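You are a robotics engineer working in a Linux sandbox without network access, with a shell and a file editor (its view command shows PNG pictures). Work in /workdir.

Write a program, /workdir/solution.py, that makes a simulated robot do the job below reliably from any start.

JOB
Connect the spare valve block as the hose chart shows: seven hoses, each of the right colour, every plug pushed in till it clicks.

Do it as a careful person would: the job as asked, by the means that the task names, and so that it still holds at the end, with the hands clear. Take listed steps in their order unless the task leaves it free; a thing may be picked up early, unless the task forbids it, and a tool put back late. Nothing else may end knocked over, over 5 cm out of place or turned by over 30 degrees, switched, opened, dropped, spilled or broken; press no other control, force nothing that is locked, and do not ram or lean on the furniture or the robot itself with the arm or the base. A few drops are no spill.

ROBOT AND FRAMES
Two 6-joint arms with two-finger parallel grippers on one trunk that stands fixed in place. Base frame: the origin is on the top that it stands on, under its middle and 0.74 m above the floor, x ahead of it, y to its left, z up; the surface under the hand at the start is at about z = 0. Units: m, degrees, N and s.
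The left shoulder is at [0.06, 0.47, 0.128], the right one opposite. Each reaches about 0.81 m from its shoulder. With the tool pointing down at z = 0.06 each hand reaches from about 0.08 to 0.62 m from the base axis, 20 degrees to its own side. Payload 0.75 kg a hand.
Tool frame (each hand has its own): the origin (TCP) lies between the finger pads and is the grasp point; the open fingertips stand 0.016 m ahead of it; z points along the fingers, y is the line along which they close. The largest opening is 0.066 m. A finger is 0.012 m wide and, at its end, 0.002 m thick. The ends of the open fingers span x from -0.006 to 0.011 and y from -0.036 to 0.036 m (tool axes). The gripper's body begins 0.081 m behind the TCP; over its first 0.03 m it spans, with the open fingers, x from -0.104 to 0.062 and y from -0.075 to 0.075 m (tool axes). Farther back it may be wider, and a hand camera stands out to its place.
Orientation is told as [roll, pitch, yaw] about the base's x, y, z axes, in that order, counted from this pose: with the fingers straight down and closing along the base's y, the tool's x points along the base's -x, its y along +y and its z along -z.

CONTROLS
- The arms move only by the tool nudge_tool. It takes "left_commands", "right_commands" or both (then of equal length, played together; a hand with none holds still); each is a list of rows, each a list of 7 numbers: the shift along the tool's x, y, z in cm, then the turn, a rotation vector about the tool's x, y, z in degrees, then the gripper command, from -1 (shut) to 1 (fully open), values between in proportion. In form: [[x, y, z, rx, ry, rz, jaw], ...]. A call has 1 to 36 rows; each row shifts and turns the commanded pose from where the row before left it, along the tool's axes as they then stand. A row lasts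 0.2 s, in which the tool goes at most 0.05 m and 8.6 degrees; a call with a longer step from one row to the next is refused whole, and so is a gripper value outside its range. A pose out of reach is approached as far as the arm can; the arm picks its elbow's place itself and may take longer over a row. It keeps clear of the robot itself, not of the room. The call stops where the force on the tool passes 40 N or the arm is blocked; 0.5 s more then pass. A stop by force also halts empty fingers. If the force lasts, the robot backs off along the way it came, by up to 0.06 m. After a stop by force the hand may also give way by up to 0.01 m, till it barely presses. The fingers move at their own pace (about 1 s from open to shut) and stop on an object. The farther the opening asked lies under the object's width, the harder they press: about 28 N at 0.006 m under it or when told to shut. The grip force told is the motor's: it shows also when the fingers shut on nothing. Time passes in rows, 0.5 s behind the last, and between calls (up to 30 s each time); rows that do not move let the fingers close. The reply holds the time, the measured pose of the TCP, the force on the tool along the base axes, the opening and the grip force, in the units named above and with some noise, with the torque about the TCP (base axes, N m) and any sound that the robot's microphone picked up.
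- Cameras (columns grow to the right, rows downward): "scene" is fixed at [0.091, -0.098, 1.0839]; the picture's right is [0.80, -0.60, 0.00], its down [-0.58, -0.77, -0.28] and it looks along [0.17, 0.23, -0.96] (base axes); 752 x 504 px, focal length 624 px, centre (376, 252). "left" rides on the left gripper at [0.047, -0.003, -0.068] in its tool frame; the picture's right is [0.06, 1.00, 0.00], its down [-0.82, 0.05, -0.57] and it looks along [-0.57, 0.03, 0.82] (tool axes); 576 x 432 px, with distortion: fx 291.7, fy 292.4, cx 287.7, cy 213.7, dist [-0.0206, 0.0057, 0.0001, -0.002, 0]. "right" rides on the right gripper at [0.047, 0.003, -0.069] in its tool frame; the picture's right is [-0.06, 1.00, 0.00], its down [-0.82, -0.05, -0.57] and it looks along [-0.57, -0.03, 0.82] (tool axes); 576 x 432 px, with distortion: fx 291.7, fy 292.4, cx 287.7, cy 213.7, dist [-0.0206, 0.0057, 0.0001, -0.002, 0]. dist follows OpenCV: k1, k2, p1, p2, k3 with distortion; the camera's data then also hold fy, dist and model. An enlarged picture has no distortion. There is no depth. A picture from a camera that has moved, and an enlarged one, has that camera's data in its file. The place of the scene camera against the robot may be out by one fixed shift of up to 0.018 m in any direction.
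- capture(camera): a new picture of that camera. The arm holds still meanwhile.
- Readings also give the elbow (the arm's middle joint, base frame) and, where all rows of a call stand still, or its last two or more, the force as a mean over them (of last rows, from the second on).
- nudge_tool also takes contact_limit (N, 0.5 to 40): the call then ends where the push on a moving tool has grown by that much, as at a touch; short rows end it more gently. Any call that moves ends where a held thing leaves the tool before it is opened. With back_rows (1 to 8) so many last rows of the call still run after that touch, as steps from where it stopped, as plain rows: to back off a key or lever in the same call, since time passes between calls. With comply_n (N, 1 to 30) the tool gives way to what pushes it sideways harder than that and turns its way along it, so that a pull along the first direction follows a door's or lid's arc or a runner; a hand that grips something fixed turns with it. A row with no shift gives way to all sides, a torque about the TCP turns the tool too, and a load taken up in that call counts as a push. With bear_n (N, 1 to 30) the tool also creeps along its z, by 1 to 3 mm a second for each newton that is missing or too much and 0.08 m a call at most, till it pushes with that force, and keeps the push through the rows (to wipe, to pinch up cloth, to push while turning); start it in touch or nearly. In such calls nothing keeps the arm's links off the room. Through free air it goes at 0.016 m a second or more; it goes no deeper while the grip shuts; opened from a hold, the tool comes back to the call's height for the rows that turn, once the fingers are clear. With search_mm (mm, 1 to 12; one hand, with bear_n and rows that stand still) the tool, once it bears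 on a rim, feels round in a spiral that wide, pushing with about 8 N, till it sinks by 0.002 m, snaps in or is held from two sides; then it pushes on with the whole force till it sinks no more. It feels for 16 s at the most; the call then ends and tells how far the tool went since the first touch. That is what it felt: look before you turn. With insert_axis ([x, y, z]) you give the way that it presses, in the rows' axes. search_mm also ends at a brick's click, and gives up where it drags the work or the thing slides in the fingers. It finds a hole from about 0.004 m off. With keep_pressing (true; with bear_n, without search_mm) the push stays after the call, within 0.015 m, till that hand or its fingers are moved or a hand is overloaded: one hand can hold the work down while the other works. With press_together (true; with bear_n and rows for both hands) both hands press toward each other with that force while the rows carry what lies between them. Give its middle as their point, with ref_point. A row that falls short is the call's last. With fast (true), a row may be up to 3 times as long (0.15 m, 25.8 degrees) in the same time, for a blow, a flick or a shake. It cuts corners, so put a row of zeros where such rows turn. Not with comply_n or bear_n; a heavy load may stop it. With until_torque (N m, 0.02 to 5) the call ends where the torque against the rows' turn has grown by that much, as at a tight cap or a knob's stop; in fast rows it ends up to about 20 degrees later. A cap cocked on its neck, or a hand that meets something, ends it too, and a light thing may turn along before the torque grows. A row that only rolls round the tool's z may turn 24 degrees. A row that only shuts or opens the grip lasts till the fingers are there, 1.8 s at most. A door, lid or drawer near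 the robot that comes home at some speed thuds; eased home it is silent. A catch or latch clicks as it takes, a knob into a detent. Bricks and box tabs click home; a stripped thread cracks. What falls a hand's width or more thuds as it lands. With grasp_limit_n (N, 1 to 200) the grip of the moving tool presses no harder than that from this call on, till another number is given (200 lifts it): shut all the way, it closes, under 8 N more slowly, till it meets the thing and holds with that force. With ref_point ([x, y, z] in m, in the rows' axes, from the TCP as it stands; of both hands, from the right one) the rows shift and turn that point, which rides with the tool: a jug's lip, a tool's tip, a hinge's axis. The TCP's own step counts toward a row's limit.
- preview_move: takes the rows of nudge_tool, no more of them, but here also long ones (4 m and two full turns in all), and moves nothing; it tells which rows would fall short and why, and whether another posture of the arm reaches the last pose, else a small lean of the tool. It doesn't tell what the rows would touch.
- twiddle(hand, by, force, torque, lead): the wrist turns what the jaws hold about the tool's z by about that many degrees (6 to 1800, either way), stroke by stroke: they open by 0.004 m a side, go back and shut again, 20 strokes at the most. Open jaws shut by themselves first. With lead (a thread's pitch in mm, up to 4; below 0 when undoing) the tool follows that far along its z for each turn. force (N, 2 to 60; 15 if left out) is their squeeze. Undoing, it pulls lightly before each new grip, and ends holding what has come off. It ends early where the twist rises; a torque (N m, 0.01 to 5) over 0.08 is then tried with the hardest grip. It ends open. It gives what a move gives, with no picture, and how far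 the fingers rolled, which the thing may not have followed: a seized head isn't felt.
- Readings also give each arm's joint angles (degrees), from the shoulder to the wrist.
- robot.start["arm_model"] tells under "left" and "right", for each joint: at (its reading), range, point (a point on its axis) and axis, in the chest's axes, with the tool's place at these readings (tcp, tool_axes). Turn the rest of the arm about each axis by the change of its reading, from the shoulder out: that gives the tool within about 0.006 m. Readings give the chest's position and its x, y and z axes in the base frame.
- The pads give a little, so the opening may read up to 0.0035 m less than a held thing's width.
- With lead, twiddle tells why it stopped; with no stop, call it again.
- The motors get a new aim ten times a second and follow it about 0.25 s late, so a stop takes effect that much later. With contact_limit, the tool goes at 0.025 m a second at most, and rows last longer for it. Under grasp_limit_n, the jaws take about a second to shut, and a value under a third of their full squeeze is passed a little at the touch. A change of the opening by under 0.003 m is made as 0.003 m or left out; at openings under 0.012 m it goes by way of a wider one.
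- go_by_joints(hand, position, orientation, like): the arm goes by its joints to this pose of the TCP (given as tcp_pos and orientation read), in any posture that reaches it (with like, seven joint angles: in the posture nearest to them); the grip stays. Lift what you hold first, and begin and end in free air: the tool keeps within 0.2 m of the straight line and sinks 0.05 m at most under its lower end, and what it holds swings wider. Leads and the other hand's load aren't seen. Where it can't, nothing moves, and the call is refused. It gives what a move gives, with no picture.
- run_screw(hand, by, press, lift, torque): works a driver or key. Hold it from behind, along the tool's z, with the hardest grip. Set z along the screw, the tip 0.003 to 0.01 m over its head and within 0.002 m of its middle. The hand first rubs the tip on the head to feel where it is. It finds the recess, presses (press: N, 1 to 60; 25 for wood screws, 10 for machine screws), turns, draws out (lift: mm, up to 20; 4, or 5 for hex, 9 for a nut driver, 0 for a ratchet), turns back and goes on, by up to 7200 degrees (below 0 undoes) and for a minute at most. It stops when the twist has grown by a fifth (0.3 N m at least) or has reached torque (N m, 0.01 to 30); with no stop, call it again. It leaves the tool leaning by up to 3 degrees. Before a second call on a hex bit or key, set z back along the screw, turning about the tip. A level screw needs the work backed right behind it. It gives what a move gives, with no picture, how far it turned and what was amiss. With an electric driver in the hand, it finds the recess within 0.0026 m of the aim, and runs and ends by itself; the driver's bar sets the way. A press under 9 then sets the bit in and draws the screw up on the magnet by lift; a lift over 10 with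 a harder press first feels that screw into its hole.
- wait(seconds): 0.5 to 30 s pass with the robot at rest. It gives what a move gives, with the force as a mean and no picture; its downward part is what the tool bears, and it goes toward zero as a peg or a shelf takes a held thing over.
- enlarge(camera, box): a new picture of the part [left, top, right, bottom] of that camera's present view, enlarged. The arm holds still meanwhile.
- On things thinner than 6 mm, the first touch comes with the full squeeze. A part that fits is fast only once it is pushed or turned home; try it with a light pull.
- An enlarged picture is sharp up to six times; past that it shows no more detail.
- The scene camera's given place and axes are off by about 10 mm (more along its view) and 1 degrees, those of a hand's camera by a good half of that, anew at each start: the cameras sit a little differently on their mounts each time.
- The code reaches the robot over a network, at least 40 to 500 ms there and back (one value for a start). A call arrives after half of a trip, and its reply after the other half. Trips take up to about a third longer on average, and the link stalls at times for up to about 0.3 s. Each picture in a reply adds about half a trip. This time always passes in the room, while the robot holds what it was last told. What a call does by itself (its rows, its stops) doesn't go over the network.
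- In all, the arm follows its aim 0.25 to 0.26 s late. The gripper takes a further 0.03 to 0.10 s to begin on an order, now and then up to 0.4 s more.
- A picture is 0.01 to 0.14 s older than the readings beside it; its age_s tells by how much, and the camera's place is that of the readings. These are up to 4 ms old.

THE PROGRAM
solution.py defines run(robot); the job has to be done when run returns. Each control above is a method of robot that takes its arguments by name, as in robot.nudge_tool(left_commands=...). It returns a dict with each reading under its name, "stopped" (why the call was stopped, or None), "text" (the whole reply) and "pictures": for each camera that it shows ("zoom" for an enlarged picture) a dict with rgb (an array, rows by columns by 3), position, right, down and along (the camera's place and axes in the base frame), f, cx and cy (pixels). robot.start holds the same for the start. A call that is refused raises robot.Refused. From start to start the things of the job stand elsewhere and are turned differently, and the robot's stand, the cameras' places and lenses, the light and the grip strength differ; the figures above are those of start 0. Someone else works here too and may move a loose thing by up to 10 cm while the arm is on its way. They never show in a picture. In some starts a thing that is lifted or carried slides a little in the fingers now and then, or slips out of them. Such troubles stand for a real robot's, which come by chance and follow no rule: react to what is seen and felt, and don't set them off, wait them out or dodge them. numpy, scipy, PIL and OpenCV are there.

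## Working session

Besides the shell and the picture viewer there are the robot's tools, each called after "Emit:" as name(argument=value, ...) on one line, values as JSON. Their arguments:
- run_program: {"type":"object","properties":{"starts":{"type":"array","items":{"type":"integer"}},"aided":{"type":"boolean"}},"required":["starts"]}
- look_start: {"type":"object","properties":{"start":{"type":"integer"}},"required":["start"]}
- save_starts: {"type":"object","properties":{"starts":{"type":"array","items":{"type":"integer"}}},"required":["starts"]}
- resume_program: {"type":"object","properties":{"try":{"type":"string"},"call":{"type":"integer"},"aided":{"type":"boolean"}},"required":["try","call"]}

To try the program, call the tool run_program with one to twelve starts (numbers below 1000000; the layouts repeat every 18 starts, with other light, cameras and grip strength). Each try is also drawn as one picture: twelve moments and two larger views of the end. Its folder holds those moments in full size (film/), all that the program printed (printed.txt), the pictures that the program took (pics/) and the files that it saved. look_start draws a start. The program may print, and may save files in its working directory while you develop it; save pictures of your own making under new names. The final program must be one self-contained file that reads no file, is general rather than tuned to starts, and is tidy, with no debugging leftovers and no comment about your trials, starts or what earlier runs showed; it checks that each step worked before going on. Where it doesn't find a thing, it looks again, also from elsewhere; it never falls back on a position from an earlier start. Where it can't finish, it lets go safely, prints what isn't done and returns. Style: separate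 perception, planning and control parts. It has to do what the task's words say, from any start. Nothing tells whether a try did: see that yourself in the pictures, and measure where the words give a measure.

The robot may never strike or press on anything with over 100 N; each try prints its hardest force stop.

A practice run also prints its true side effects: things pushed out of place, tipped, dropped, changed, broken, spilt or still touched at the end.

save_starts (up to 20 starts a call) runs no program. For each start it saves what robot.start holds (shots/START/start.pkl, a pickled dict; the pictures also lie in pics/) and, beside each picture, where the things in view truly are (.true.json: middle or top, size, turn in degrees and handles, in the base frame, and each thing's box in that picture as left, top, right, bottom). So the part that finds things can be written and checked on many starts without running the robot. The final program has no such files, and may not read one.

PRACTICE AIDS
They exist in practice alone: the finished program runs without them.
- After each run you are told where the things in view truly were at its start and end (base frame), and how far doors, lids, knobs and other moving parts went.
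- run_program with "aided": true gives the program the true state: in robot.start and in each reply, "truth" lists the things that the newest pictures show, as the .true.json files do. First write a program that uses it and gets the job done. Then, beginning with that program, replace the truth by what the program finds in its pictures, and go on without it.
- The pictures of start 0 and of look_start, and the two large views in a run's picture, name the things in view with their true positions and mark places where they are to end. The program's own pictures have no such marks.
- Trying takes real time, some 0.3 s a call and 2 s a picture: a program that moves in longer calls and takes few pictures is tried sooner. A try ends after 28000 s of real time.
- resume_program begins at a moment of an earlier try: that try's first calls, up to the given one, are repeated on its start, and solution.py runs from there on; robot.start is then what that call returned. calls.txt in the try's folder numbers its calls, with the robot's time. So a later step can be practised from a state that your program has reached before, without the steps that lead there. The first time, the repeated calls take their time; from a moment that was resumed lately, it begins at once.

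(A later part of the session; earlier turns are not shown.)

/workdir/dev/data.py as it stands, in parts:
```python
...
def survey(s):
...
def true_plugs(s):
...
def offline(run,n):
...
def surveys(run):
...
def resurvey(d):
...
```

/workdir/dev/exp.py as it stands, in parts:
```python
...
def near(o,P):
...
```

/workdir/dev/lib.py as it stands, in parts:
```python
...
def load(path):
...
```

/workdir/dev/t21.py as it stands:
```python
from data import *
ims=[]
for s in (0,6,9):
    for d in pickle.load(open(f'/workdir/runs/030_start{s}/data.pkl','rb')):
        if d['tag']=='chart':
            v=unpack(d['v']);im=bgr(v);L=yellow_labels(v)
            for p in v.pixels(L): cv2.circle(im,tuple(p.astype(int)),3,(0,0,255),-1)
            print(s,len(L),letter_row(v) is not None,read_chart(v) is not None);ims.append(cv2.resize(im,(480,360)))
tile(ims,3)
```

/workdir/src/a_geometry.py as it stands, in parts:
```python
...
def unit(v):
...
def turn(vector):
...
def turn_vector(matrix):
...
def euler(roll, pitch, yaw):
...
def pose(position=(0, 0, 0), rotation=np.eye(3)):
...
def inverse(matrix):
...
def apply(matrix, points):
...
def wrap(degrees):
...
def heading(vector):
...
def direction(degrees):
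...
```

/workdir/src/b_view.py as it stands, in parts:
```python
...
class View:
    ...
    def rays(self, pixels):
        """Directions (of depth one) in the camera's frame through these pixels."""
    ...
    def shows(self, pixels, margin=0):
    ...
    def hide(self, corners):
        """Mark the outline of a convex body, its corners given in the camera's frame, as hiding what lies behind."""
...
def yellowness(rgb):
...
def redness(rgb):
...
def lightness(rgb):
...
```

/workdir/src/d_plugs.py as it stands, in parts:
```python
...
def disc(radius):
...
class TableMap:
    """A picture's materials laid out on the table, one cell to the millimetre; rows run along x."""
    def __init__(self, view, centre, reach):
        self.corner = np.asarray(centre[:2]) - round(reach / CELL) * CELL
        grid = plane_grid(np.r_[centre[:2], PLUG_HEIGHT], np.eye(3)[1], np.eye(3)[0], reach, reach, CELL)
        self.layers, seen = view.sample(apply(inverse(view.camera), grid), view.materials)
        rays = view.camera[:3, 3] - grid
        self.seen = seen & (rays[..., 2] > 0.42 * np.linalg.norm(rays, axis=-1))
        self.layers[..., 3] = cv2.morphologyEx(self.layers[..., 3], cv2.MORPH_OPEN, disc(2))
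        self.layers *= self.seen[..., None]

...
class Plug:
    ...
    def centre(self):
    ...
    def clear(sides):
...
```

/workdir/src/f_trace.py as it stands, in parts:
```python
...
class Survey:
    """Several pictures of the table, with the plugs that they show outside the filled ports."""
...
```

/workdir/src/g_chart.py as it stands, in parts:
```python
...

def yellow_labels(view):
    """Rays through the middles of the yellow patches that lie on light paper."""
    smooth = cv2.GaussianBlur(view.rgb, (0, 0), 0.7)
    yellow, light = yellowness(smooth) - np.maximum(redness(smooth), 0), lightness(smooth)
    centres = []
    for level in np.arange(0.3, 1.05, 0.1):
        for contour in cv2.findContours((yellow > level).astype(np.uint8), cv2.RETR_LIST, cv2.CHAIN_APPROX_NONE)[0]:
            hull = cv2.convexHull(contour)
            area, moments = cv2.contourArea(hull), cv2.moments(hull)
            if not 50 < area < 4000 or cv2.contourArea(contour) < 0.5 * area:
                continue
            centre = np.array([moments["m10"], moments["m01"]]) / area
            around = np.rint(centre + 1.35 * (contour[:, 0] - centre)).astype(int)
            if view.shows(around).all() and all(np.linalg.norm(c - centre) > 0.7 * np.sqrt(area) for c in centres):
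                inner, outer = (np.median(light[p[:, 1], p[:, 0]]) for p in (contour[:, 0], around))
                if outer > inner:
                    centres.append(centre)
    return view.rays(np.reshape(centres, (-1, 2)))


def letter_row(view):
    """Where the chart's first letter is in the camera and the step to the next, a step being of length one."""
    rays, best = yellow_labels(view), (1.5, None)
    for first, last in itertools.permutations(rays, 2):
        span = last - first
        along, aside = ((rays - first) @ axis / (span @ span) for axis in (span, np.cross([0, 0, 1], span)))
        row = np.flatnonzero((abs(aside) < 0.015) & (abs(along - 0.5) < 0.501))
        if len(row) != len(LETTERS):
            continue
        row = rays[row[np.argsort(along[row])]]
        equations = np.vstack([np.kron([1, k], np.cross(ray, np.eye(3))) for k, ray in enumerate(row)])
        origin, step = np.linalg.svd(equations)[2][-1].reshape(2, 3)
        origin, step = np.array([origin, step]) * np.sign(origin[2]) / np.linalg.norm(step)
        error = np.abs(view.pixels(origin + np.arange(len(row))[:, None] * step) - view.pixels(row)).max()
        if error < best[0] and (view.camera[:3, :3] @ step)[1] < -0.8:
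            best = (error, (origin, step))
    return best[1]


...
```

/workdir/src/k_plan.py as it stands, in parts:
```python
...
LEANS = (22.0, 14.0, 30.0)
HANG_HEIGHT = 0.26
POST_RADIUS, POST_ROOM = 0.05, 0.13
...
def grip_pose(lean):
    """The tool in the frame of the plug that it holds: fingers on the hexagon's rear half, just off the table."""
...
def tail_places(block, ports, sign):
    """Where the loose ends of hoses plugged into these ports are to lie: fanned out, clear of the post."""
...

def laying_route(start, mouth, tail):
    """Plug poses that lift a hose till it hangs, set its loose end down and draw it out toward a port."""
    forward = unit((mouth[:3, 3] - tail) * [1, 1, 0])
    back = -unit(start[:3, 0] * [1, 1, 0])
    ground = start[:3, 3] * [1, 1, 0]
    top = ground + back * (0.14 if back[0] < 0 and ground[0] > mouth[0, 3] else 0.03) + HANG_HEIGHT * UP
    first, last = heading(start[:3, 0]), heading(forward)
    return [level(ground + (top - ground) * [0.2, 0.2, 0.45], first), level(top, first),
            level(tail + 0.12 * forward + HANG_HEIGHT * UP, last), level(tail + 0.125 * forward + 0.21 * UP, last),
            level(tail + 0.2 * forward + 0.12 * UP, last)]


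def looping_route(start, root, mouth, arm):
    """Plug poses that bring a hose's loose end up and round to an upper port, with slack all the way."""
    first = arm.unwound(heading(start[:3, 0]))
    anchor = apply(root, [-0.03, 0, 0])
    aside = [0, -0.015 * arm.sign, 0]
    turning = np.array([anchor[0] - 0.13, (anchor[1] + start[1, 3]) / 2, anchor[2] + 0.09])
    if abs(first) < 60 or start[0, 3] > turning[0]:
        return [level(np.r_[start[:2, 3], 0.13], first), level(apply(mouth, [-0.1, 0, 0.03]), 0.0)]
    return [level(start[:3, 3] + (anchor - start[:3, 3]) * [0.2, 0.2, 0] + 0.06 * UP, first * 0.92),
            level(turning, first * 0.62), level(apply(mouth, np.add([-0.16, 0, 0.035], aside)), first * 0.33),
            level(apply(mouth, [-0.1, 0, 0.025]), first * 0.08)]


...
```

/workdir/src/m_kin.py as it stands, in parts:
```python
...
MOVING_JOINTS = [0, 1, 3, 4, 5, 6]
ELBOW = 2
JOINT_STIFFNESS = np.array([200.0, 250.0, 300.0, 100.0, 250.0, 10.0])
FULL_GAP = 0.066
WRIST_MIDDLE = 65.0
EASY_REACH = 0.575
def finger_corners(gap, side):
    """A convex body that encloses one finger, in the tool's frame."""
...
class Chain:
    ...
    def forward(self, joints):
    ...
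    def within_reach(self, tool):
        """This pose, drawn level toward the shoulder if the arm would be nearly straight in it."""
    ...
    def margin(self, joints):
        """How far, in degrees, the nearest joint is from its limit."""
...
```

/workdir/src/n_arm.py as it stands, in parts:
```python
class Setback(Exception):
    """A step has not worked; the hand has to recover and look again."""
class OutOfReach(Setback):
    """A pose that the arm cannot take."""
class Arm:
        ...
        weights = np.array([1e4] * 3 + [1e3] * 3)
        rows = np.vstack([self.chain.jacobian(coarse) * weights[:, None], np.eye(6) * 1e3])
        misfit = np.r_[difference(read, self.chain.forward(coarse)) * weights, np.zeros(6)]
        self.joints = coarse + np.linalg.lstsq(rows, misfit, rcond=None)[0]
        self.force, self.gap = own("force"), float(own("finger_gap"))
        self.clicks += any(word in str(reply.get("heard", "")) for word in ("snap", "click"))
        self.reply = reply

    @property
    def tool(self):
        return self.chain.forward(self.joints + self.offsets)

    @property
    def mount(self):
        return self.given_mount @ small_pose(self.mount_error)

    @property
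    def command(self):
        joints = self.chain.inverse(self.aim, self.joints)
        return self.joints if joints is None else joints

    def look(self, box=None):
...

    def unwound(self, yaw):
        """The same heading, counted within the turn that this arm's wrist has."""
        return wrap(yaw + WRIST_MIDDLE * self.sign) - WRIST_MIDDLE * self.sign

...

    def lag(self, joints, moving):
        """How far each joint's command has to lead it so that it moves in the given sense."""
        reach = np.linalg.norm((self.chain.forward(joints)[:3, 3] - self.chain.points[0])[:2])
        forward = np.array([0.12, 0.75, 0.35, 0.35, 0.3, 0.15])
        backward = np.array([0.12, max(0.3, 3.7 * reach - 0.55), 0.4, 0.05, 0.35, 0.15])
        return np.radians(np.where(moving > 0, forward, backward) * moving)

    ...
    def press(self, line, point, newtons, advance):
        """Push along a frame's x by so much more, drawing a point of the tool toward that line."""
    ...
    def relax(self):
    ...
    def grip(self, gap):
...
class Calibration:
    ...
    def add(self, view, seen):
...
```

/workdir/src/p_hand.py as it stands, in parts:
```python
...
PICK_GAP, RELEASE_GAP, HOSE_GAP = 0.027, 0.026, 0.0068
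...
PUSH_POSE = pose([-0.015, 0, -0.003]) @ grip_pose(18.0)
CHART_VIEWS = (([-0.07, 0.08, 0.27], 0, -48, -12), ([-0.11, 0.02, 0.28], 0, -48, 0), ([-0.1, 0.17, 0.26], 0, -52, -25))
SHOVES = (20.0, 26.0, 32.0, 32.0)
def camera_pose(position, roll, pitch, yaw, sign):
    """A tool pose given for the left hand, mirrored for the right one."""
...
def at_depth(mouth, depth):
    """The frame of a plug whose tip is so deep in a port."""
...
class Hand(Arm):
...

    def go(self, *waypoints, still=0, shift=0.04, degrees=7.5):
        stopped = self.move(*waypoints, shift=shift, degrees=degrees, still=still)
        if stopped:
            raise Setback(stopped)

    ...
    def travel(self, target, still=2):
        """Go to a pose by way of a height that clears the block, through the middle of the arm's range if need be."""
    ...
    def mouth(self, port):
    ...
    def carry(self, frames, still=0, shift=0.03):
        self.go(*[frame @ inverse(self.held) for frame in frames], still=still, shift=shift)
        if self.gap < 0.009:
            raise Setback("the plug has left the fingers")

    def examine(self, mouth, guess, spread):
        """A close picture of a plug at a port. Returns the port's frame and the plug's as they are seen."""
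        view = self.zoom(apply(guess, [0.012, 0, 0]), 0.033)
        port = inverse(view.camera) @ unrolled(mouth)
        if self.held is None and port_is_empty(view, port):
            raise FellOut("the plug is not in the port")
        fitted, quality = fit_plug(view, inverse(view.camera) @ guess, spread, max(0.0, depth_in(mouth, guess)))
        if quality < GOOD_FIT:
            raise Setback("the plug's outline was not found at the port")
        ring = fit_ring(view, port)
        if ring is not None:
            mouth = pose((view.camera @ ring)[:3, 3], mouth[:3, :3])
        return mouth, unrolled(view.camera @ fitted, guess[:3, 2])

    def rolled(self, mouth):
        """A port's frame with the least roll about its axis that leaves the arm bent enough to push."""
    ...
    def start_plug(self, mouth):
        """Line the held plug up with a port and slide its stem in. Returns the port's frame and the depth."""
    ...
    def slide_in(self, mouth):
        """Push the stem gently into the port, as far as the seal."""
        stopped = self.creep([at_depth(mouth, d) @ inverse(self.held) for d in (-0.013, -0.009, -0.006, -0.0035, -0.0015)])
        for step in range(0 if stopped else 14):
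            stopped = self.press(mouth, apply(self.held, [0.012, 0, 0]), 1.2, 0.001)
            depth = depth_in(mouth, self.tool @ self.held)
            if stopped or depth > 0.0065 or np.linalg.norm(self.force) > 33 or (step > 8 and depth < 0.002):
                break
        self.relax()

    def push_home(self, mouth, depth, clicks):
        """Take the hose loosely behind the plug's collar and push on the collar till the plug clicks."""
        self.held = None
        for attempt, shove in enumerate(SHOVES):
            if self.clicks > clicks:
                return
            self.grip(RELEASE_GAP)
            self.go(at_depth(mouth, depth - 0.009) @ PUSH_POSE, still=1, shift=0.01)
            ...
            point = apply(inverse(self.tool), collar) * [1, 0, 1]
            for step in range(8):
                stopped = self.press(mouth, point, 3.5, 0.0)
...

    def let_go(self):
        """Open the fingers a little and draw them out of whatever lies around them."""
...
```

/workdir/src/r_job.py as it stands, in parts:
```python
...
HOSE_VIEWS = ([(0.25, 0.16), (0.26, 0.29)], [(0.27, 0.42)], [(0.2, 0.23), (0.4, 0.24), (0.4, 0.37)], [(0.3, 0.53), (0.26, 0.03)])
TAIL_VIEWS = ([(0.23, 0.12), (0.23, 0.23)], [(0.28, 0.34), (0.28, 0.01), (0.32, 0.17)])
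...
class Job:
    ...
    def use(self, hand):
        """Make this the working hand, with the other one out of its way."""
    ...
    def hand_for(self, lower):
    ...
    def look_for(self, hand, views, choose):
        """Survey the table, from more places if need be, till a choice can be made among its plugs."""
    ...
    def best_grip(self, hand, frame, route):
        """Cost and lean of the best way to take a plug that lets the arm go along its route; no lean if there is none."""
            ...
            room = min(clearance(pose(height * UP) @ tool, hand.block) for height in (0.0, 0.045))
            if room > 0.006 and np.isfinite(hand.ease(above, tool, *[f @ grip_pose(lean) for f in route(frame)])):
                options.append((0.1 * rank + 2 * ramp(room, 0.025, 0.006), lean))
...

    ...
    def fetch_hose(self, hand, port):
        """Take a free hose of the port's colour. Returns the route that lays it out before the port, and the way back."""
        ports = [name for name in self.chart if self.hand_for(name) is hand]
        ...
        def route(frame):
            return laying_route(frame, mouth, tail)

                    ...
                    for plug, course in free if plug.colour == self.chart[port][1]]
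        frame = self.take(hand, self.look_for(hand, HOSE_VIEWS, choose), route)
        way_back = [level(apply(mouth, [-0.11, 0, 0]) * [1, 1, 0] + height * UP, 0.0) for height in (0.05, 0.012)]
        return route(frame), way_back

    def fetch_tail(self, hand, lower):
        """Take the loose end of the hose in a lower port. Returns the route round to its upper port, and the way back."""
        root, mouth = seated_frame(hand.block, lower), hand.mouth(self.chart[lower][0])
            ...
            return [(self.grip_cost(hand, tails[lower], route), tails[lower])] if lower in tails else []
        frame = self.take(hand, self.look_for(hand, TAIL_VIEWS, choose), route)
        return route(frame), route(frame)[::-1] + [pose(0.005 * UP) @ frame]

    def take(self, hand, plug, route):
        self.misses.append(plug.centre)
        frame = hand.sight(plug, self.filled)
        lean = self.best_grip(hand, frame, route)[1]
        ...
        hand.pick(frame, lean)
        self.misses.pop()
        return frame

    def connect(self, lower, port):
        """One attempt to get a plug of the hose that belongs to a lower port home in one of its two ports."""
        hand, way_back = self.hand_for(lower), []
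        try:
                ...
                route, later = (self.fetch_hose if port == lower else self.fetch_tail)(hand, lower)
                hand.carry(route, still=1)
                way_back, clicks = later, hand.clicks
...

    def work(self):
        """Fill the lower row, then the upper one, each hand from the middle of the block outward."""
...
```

View /workdir/v/a.png

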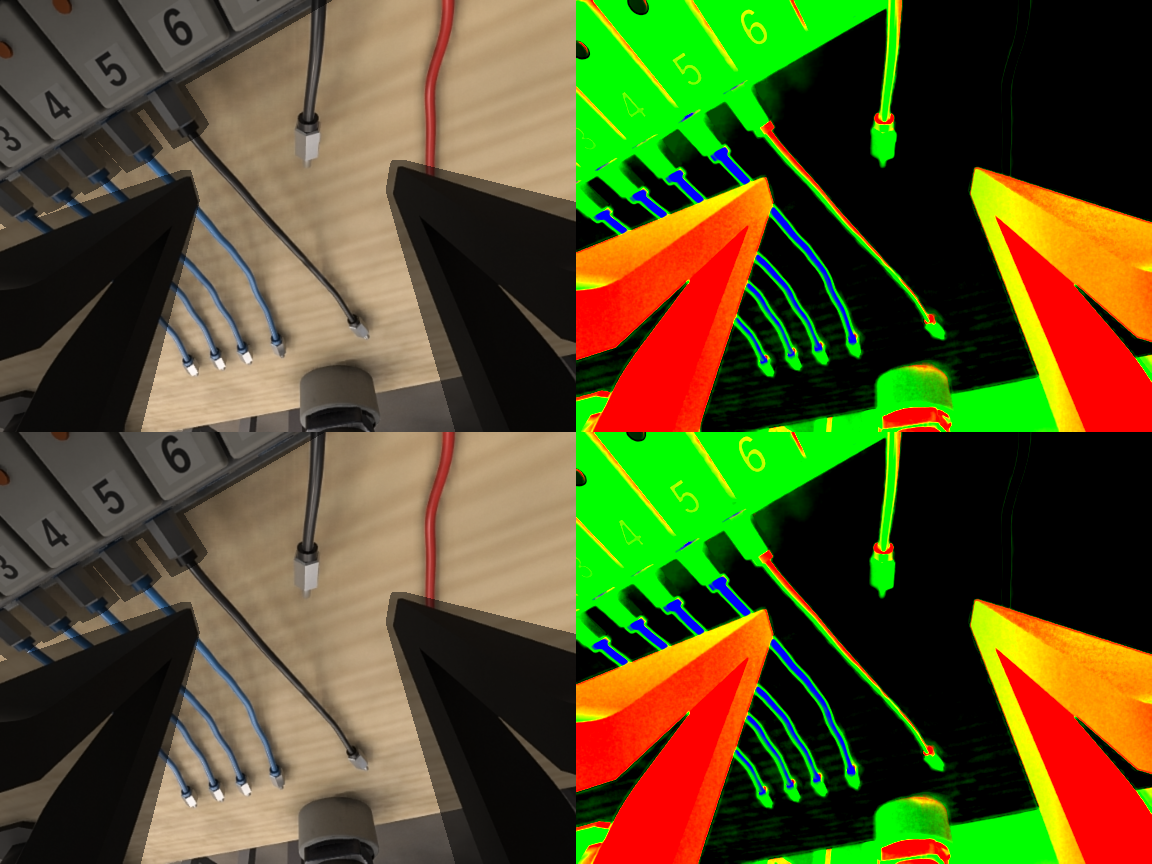

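```bash
cd /workdir && cat > dev/t24.py <<'E'
from data import *
import lib
orig=TableMap.__init__
def variant(k,gain):
    def init(self,*a):
        orig(self,*a)
        if k: self.layers[...,1]=np.minimum(1,gain*cv2.morphologyEx(self.layers[...,1],cv2.MORPH_CLOSE,disc(k)))*self.seen
    TableMap.__init__=init
job=offline('030_start8',334);B=job.hands[1].block;h=job.hands[1];near=[]
for n in (394,416,437,458):
    v=load(f'/workdir/runs/030_start8/pics/{n}_right.png')
    read=pose(-h.camera_bias)@v.reported@inverse(h.given_mount);jt=h.chain.inverse(read,np.radians([50,20,60,0,100,-100]));v.camera=h.chain.forward(jt+h.offsets)@h.mount
    for side in (-1,1): v.hide(apply(inverse(h.mount),finger_corners(0.066,side)))
    near.append(v)
D=[]
for r in ('030_start0','030_start6','030_start9','030_start2','029_start5'):
    D+=[d for d in surveys(r) if '4' in d['roots'] and '1' in d['roots'] or '5' in d['roots']][::5][:3]
for k,g in ((0,1),(3,1),(4,1),(4,1.3)):
    variant(k,g);o=[]
    for v in near:
        S=Survey(B,'12345');S.add(v,0.2);o.append([((p.centre[:2]*1000).round().tolist(),round(p.yaw),round(p.score,2)) for p in S.plugs if p.colour=='black' and p.centre[0]>0.3])
    print(k,g,o)
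    print('   ',[[int(p.score*100) for p in resurvey(d).plugs if p.colour=='black'] for d in D])
E
cd dev; python t24.py
```

```text
0 1 [[], [], [], [([340.0, -108.0], 150, 0.57)]]
    [[89, 85], [72], [72, 70], [87, 78], [89, 84], [90, 85, 85, 61], [91, 88, 84], [], [57], [85, 82, 82, 77, 66], [80, 55], [89, 82, 74, 58], [86, 58, 55]]
3 1 [[([339.0, -103.0], 150, 0.71), ([371.0, -121.0], 150, 0.58)], [([340.0, -103.0], 150, 0.73), ([372.0, -121.0], 150, 0.59)], [([340.0, -103.0], 150, 0.71), ([374.0, -123.0], 150, 0.57)], [([340.0, -108.0], 150, 0.66), ([374.0, -132.0], 142, 0.65)]]
    [[89, 85], [73, 58], [74, 72], [87, 78], [89, 84], [90, 85, 85, 61], [91, 88, 84], [], [55], [85, 82, 82, 78, 68], [81, 55], [89, 85, 74, 57], [86, 55]]
4 1 [[([339.0, -103.0], 150, 0.72), ([371.0, -121.0], 150, 0.58)], [([340.0, -103.0], 150, 0.73), ([372.0, -121.0], 150, 0.59)], [([340.0, -103.0], 150, 0.72), ([374.0, -123.0], 150, 0.57)], [([340.0, -108.0], 150, 0.67), ([374.0, -132.0], 142, 0.65)]]
    [[89, 85], [73, 60], [74, 73], [87, 78], [89, 85], [90, 85, 85, 61, 56], [91, 88, 84], [], [55], [85, 82, 82, 78, 67], [81, 55], [89, 85, 73], [86, 55]]
4 1.3 [[([341.0, -103.0], 150, 0.79)], [([340.0, -103.0], 150, 0.81), ([372.0, -121.0], 150, 0.56)], [([340.0, -103.0], 150, 0.79), ([372.0, -121.0], 150, 0.56)], [([338.0, -108.0], 150, 0.73), ([374.0, -132.0], 142, 0.64)]]
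    [[90, 88], [81, 68], [83, 79, 56], [90, 79], [90, 87], [92, 87, 87, 61, 59], [91, 89, 87], [56], [56], [87, 84, 82, 80, 69], [83, 55], [91, 89, 71], [88, 57]]
```

```bash
cd /workdir && cat > dev/ed.py <<'E'
def sub(f,a,b):
    s=open('/workdir/src/'+f).read();assert s.count(a)==1,(f,a,s.count(a));open('/workdir/src/'+f,'w').write(s.replace(a,b))
def span(f,a,b,new):
    s=open('/workdir/src/'+f).read();i=s.index(a);j=s.index(b,i) if b else len(s);open('/workdir/src/'+f,'w').write(s[:i]+new+s[j:])
E
cd dev; python - <<'E'
from ed import *
sub('d_plugs.py','''        self.layers[..., 3] = cv2''','''        self.layers[..., 1] = np.minimum(1.0, 1.3 * cv2.morphologyEx(self.layers[..., 1], cv2.MORPH_CLOSE, disc(3)))
        self.layers[..., 3] = cv2''')
span('g_chart.py','def yellow_labels','def letter_row','''def yellow_labels(view):
    """Rays through the middles of the yellow patches that lie on light paper."""
    smooth = cv2.GaussianBlur(view.rgb, (0, 0), 0.7)
    yellow = cv2.morphologyEx(yellowness(smooth) - np.maximum(redness(smooth), 0), cv2.MORPH_CLOSE, disc(2))
    light, centres = lightness(smooth), []
    for level in np.arange(0.3, 1.05, 0.1):
        for contour in cv2.findContours((yellow > level).astype(np.uint8), cv2.RETR_LIST, cv2.CHAIN_APPROX_NONE)[0]:
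            moments = cv2.moments(cv2.convexHull(contour))
            area, is_hole = moments["m00"], cv2.contourArea(contour, oriented=True) > 0
            if is_hole or not 50 < area < 4000 or cv2.contourArea(contour) < 0.5 * area:
                continue
            centre = np.array([moments["m10"], moments["m01"]]) / area
            around = np.rint(centre + 1.35 * (contour[:, 0] - centre)).astype(int)
            if view.shows(around).all() and all(np.linalg.norm(c - centre) > 0.9 * np.sqrt(area) for c in centres):
                inner, outer = (np.median(light[p[:, 1], p[:, 0]]) for p in (contour[:, 0], around))
                if outer > inner:
                    centres.append(centre)
    return view.rays(np.reshape(centres, (-1, 2)))


''')
sub('p_hand.py',"(([-0.07, 0.08, 0.27], 0, -48, -12), ([-0.11, 0.02, 0.28], 0, -48, 0), ([-0.1, 0.17, 0.26], 0, -52, -25))",
 "(([-0.07, 0.08, 0.26], 0, -57, -12), ([-0.11, 0.02, 0.27], 0, -57, 0), ([-0.1, 0.17, 0.25], 0, -60, -25))")
span('n_arm.py','    def unwound(','    def lag(','''    def unwound(self, frame):
        """A frame's heading, counted within the wrist's turn; at the gap in that turn, from the side the wrist is on."""
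        side = self.sign * (np.degrees(self.offsets[WRIST]) + 20.0 * (self.joints[WRIST] / np.pi) ** 3)
        middle = heading(frame[:3, 3] - self.chain.points[0]) + side
        return middle + wrap(heading(frame[:3, 1]) - 90 - middle)

    def sweep(self, start, end, shift, degrees):
        """Poses along a straight line that turn about the vertical the way the wrist allows."""
        first, last = self.unwound(start), self.unwound(end)
        tilts = [euler(0, 0, -yaw) @ frame[:3, :3] for yaw, frame in ((first, start), (last, end))]
        tilt, way = turn_vector(tilts[1] @ tilts[0].T), end[:3, 3] - start[:3, 3]
        count = np.ceil(max(np.linalg.norm(way) / shift, np.hypot(last - first, np.degrees(np.linalg.norm(tilt))) / degrees, 1))
        return [pose(start[:3, 3] + way * t, euler(0, 0, first + (last - first) * t) @ turn(tilt * t) @ tilts[0])
                for t in np.arange(1, count + 1) / count]

    def solve(self, waypoints, shift=0.03, degrees=6.0):
        """Joint readings along straight lines through the waypoints, the wrist turning as far as it can."""
        joints, least = self.joints + self.offsets, min(2.0, self.chain.margin(self.joints) - 0.3)
        here, path, stop = self.tool, [], self.chain.limits[WRIST] + np.radians([3.0, -3.0])
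        for waypoint in waypoints:
            for here in self.sweep(here, waypoint, shift, degrees):
                joints = self.chain.inverse(here, joints)
                if joints is not None:
                    path.append(joints - self.offsets)
                    path[-1][WRIST] = np.clip(path[-1][WRIST], *stop)
                if joints is None or self.chain.margin(path[-1]) < least or abs(joints - path[-1])[WRIST] > WRIST_SHORTFALL:
                    raise OutOfReach(f"the {self.side} arm cannot reach {here[:3, 3].round(3)}")
        return path

''')
sub('m_kin.py','ELBOW = 2','ELBOW, WRIST = 2, 5')
sub('m_kin.py','WRIST_MIDDLE = 65.0','WRIST_SHORTFALL = np.radians(40.0)')
span('k_plan.py','def laying_route','def looping_route','''def laying_route(start, mouth, tail, arm):
    """Plug poses that lift a hose till it hangs, turn it about its loose end, set that down and draw it toward a port."""
    forward = unit((mouth[:3, 3] - tail) * [1, 1, 0])
    first, last = arm.unwound(start), heading(forward)
    ground, back = start[:3, 3] * [1, 1, 0], -direction(first)
    top = ground + back * (0.14 if back[0] < 0 and ground[0] > mouth[0, 3] else 0.03) + HANG_HEIGHT * UP
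    end = np.minimum(top + HANG_REACH * back, [mouth[0, 3] - 0.05, np.inf, 0.0])
    route = [level(ground + (top - ground) * [0.2, 0.2, 0.45], first), level(top, first)]
    for part in np.linspace(0, 1, 5):
        yaw = first + (last - first) * part
        route.append(level(end + (tail - end) * part + HANG_REACH * direction(yaw) + HANG_HEIGHT * UP, yaw))
    return route + [level(tail + 0.125 * forward + 0.21 * UP, last), level(tail + 0.2 * forward + 0.12 * UP, last)]


''')
sub('k_plan.py',"HANG_HEIGHT = 0.26","HANG_HEIGHT, HANG_REACH = 0.26, 0.12")
sub('k_plan.py',"arm.unwound(heading(start[:3, 0]))","arm.unwound(start)")
sub('r_job.py',"laying_route(frame, mouth, tail)","laying_route(frame, mouth, tail, hand)")
sub('r_job.py',"*[f @ grip_pose(lean) for f in route(frame)])","*hand.along(route(frame), grip_pose(lean)))")
sub('r_job.py',"hand.carry(route, still=1)","hand.carry(hand.along(route), still=1)")
E
grep -n "carry" ../src/*.py
```

```text
../src/p_hand.py:147:    def carry(self, frames, still=0, shift=0.03):
../src/p_hand.py:176:            self.carry([at_depth(mouth, -0.035)], shift=0.015)
../src/p_hand.py:178:                self.carry([at_depth(mouth, -0.018)], still=2, shift=0.012)
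../src/r_job.py:126:                hand.carry(hand.along(route), still=1)
../src/r_job.py:144:                hand.carry([pose(-0.03 * plug[:3, 0]) @ plug] + way_back, still=1)
```

```bash
cd /workdir/dev && python - <<'E'
from ed import *
span('p_hand.py','    def carry(','    def examine(','''    def along(self, route, held):
        """The tool poses that take a plug, held in this way, along a route as nearly as the arm can."""
        return [self.chain.within_reach(frame @ inverse(held)) for frame in route]

    def carry(self, *tools, still=0, shift=0.03):
        self.go(*tools, still=still, shift=shift)
        if not self.holding:
            raise Setback("the plug has left the fingers")

''')
sub('p_hand.py',"self.carry([at_depth(mouth, -0.035)], shift=0.015)","self.carry(at_depth(mouth, -0.035) @ inverse(self.held), shift=0.015)")
sub('p_hand.py',"self.carry([at_depth(mouth, -0.018)], still=2, shift=0.012)","self.carry(at_depth(mouth, -0.018) @ inverse(self.held), still=2, shift=0.012)")
sub('p_hand.py','''        if self.gap < 0.009:
            raise Setback("the plug has left the fingers")
        mouth, plug = self.examine''','''        if not self.holding:
            raise Setback("the plug has left the fingers")
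        mouth, plug = self.examine''')
sub('p_hand.py','''    def go(self''','''    @property
    def holding(self):
        return self.held is not None and self.gap > 0.009

    def go(self''')
span('p_hand.py','            for step in range(8):','            self.relax()\n        if self.clicks == clicks:','''            for step in range(10):
                blocked = self.press(mouth, point, 3.5, 0.0) and not self.lost_hold
                if blocked or self.clicks > clicks or (step > 1 and np.linalg.norm(self.force) > 26):
                    break
            if not blocked and self.clicks == clicks:
                self.press(mouth, point, shove, 0.003)
''')
sub('n_arm.py','''    @property
    def command(self):''','''    @property
    def lost_hold(self):
        return "left the tool" in (self.reply["stopped"] or "")

    @property
    def command(self):''')
sub('r_job.py',"*hand.along(route(frame), grip_pose(lean)))","*hand.along(route(frame), inverse(grip_pose(lean))))")
sub('r_job.py','''        """Take a free hose of the port's colour. Returns the route that lays it out before the port, and the way back."""''','''        """Take a free hose of the port's colour. Returns the route that lays it out before the port."""''')
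sub('r_job.py','''        frame = self.take(hand, self.look_for(hand, HOSE_VIEWS, choose), route)
        way_back = [level(apply(mouth, [-0.11, 0, 0]) * [1, 1, 0] + height * UP, 0.0) for height in (0.05, 0.012)]
        return route(frame), way_back
''','''        return self.take(hand, self.look_for(hand, HOSE_VIEWS, choose), route)
''')
sub('r_job.py',"Returns the route round to its upper port, and the way back.","Returns the route round to its upper port.")
sub('r_job.py','''        frame = self.take(hand, self.look_for(hand, TAIL_VIEWS, choose), route)
        return route(frame), route(frame)[::-1] + [pose(0.005 * UP) @ frame]
''','''        return self.take(hand, self.look_for(hand, TAIL_VIEWS, choose), route)
''')
sub('r_job.py','''    def take(self, hand, plug, route):
''','''    def take(self, hand, plug, route):
        """Pick a plug up. Returns its route, from just above where it lay."""
''')
sub('r_job.py','''        self.misses.pop()
        return frame
''','''        self.misses.pop()
        return [pose(0.005 * UP) @ frame] + route(frame)
''')
span('r_job.py','        hand, way_back = self.hand_for(lower), []','    def work(','''        hand, route = self.hand_for(lower), []
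        try:
            self.use(hand)
            if port in self.started:
                hand.grip(RELEASE_GAP)
                hand.travel(at_depth(self.started[port][0], -0.002) @ PUSH_POSE)
            else:
                route = (self.fetch_hose if port == lower else self.fetch_tail)(hand, lower)
                hand.carry(*hand.along(route[1:], hand.held), still=1)
                route, clicks = rising_route(hand.mouth(port)) if port == lower else route, hand.clicks
                self.started[port] = (*hand.start_plug(hand.rolled(hand.mouth(port))), clicks)
            hand.push_home(*self.started[port])
            self.home.add(port)
            del self.started[port]
            hand.let_go()
        except Setback as setback:
            print(f"port {port}: {setback}")
            if isinstance(setback, FellOut):
                del self.started[port]
            self.recover(hand, route)

    def recover(self, hand, route):
        """Take what the hand still holds back to the start of its route, let go and lift the hand clear."""
        try:
            if hand.holding and route:
                plug = hand.tool @ hand.held
                nearest = np.argmin([np.linalg.norm(frame[:3, 3] - plug[:3, 3]) for frame in route])
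                drawn = pose(-0.03 * plug[:3, 0] * (nearest > 0)) @ hand.tool
                hand.carry(drawn, *hand.along(route[nearest::-1], hand.held), still=1)
        except Setback as setback:
            print(f"putting a plug down: {setback}")
        try:
            hand.let_go()
        except Setback as setback:
            print(f"lifting the hand: {setback}")

''')
sub('k_plan.py','def looping_route','''def rising_route(mouth):
    """Plug poses from the table up to a place before a lower port."""
    return [level(apply(mouth, [-0.11, 0, 0]) * [1, 1, 0] + height * UP, 0.0) for height in (0.012, 0.05)]


def looping_route''')
E
python t16.py | grep -c True; python t21.py
cat > t25.py <<'E'
from data import *
import lib
job=offline('030_start2',max(int(f.split('_')[-1][:-4]) for f in glob.glob('/workdir/runs/030_start2/ck_*')))
for s in range(18):
    B=survey(s)['left']['block'];out=[]
    for hand in job.hands:
        hand.block=B;ports=[n for n in job.chart if job.hand_for(n) is hand]
        T=camera_pose([0.26,0.245+B[1,3]*hand.sign,0.25],0,0,-90,hand.sign)
        hand.joints=hand.chain.inverse(T,np.radians([50,10,70,0,100,-40]))-hand.offsets
    P=true_plugs(s)
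    for c,(yaw,tilt,col) in P.items():
        hand=job.hands[col!='blue'];ports=[n for n in job.chart if job.hand_for(n) is hand]
        near=c[0]<0.4
        y=wrap(yaw)
        if (abs(y)<90)==near: y=wrap(y+180)
        r=[]
        for port in (ports[0],ports[-1]):
            tail=tail_places(B,ports,hand.sign)[port]
            cost,lean=job.best_grip(hand,level(c,y),lambda f:laying_route(f,hand.mouth(port),tail,hand));r.append('%.1f'%cost)
        if near and r!=['0.0','0.0']: out.append(f'{c[:2]}{round(y)}:'+'/'.join(r))
        if not near: out.append('f'+r[0])
    print(s,*out)
E
python t25.py
```

```text
17
0 16 True True
0 18 True True
6 12 True True
6 15 True True
6 16 True True
9 12 False False
9 18 True False
9 19 True False
9 17 True True
0 f2.1 f0.2 finf finf (0.341, -0.134)167:0.4/0.4 finf
1 f1.5 finf finf finf finf
2 finf f1.9 f1.4 finf finf
3 finf f2.1 finf finf finf
4 finf finf finf (0.325, 0.248)137:0.1/0.1 finf finf
5 finf finf f2.2 finf (0.277, -0.218)176:0.1/0.1 finf
6 finf finf finf finf finf
7 finf finf finf finf
8 finf finf finf finf (0.341, -0.104)-178:0.7/0.7 finf
9 (0.372, 0.356)163:0.1/0.1 finf finf (0.364, 0.155)-175:1.0/1.0 finf finf finf
10 f0.0 (0.38, 0.133)-167:1.0/1.0 finf finf finf
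11 finf finf finf finf f0.7
12 f0.4 finf finf finf finf
13 finf finf finf finf finf
14 (0.383, 0.227)-178:0.1/0.1 finf finf finf finf finf
15 (0.395, 0.28)-156:0.1/0.1 finf finf finf finf finf
16 f0.2 finf (0.291, 0.118)-153:0.1/0.1 finf finf finf
17 finf finf (0.34, 0.187)-168:0.1/0.1 finf finf finf
```

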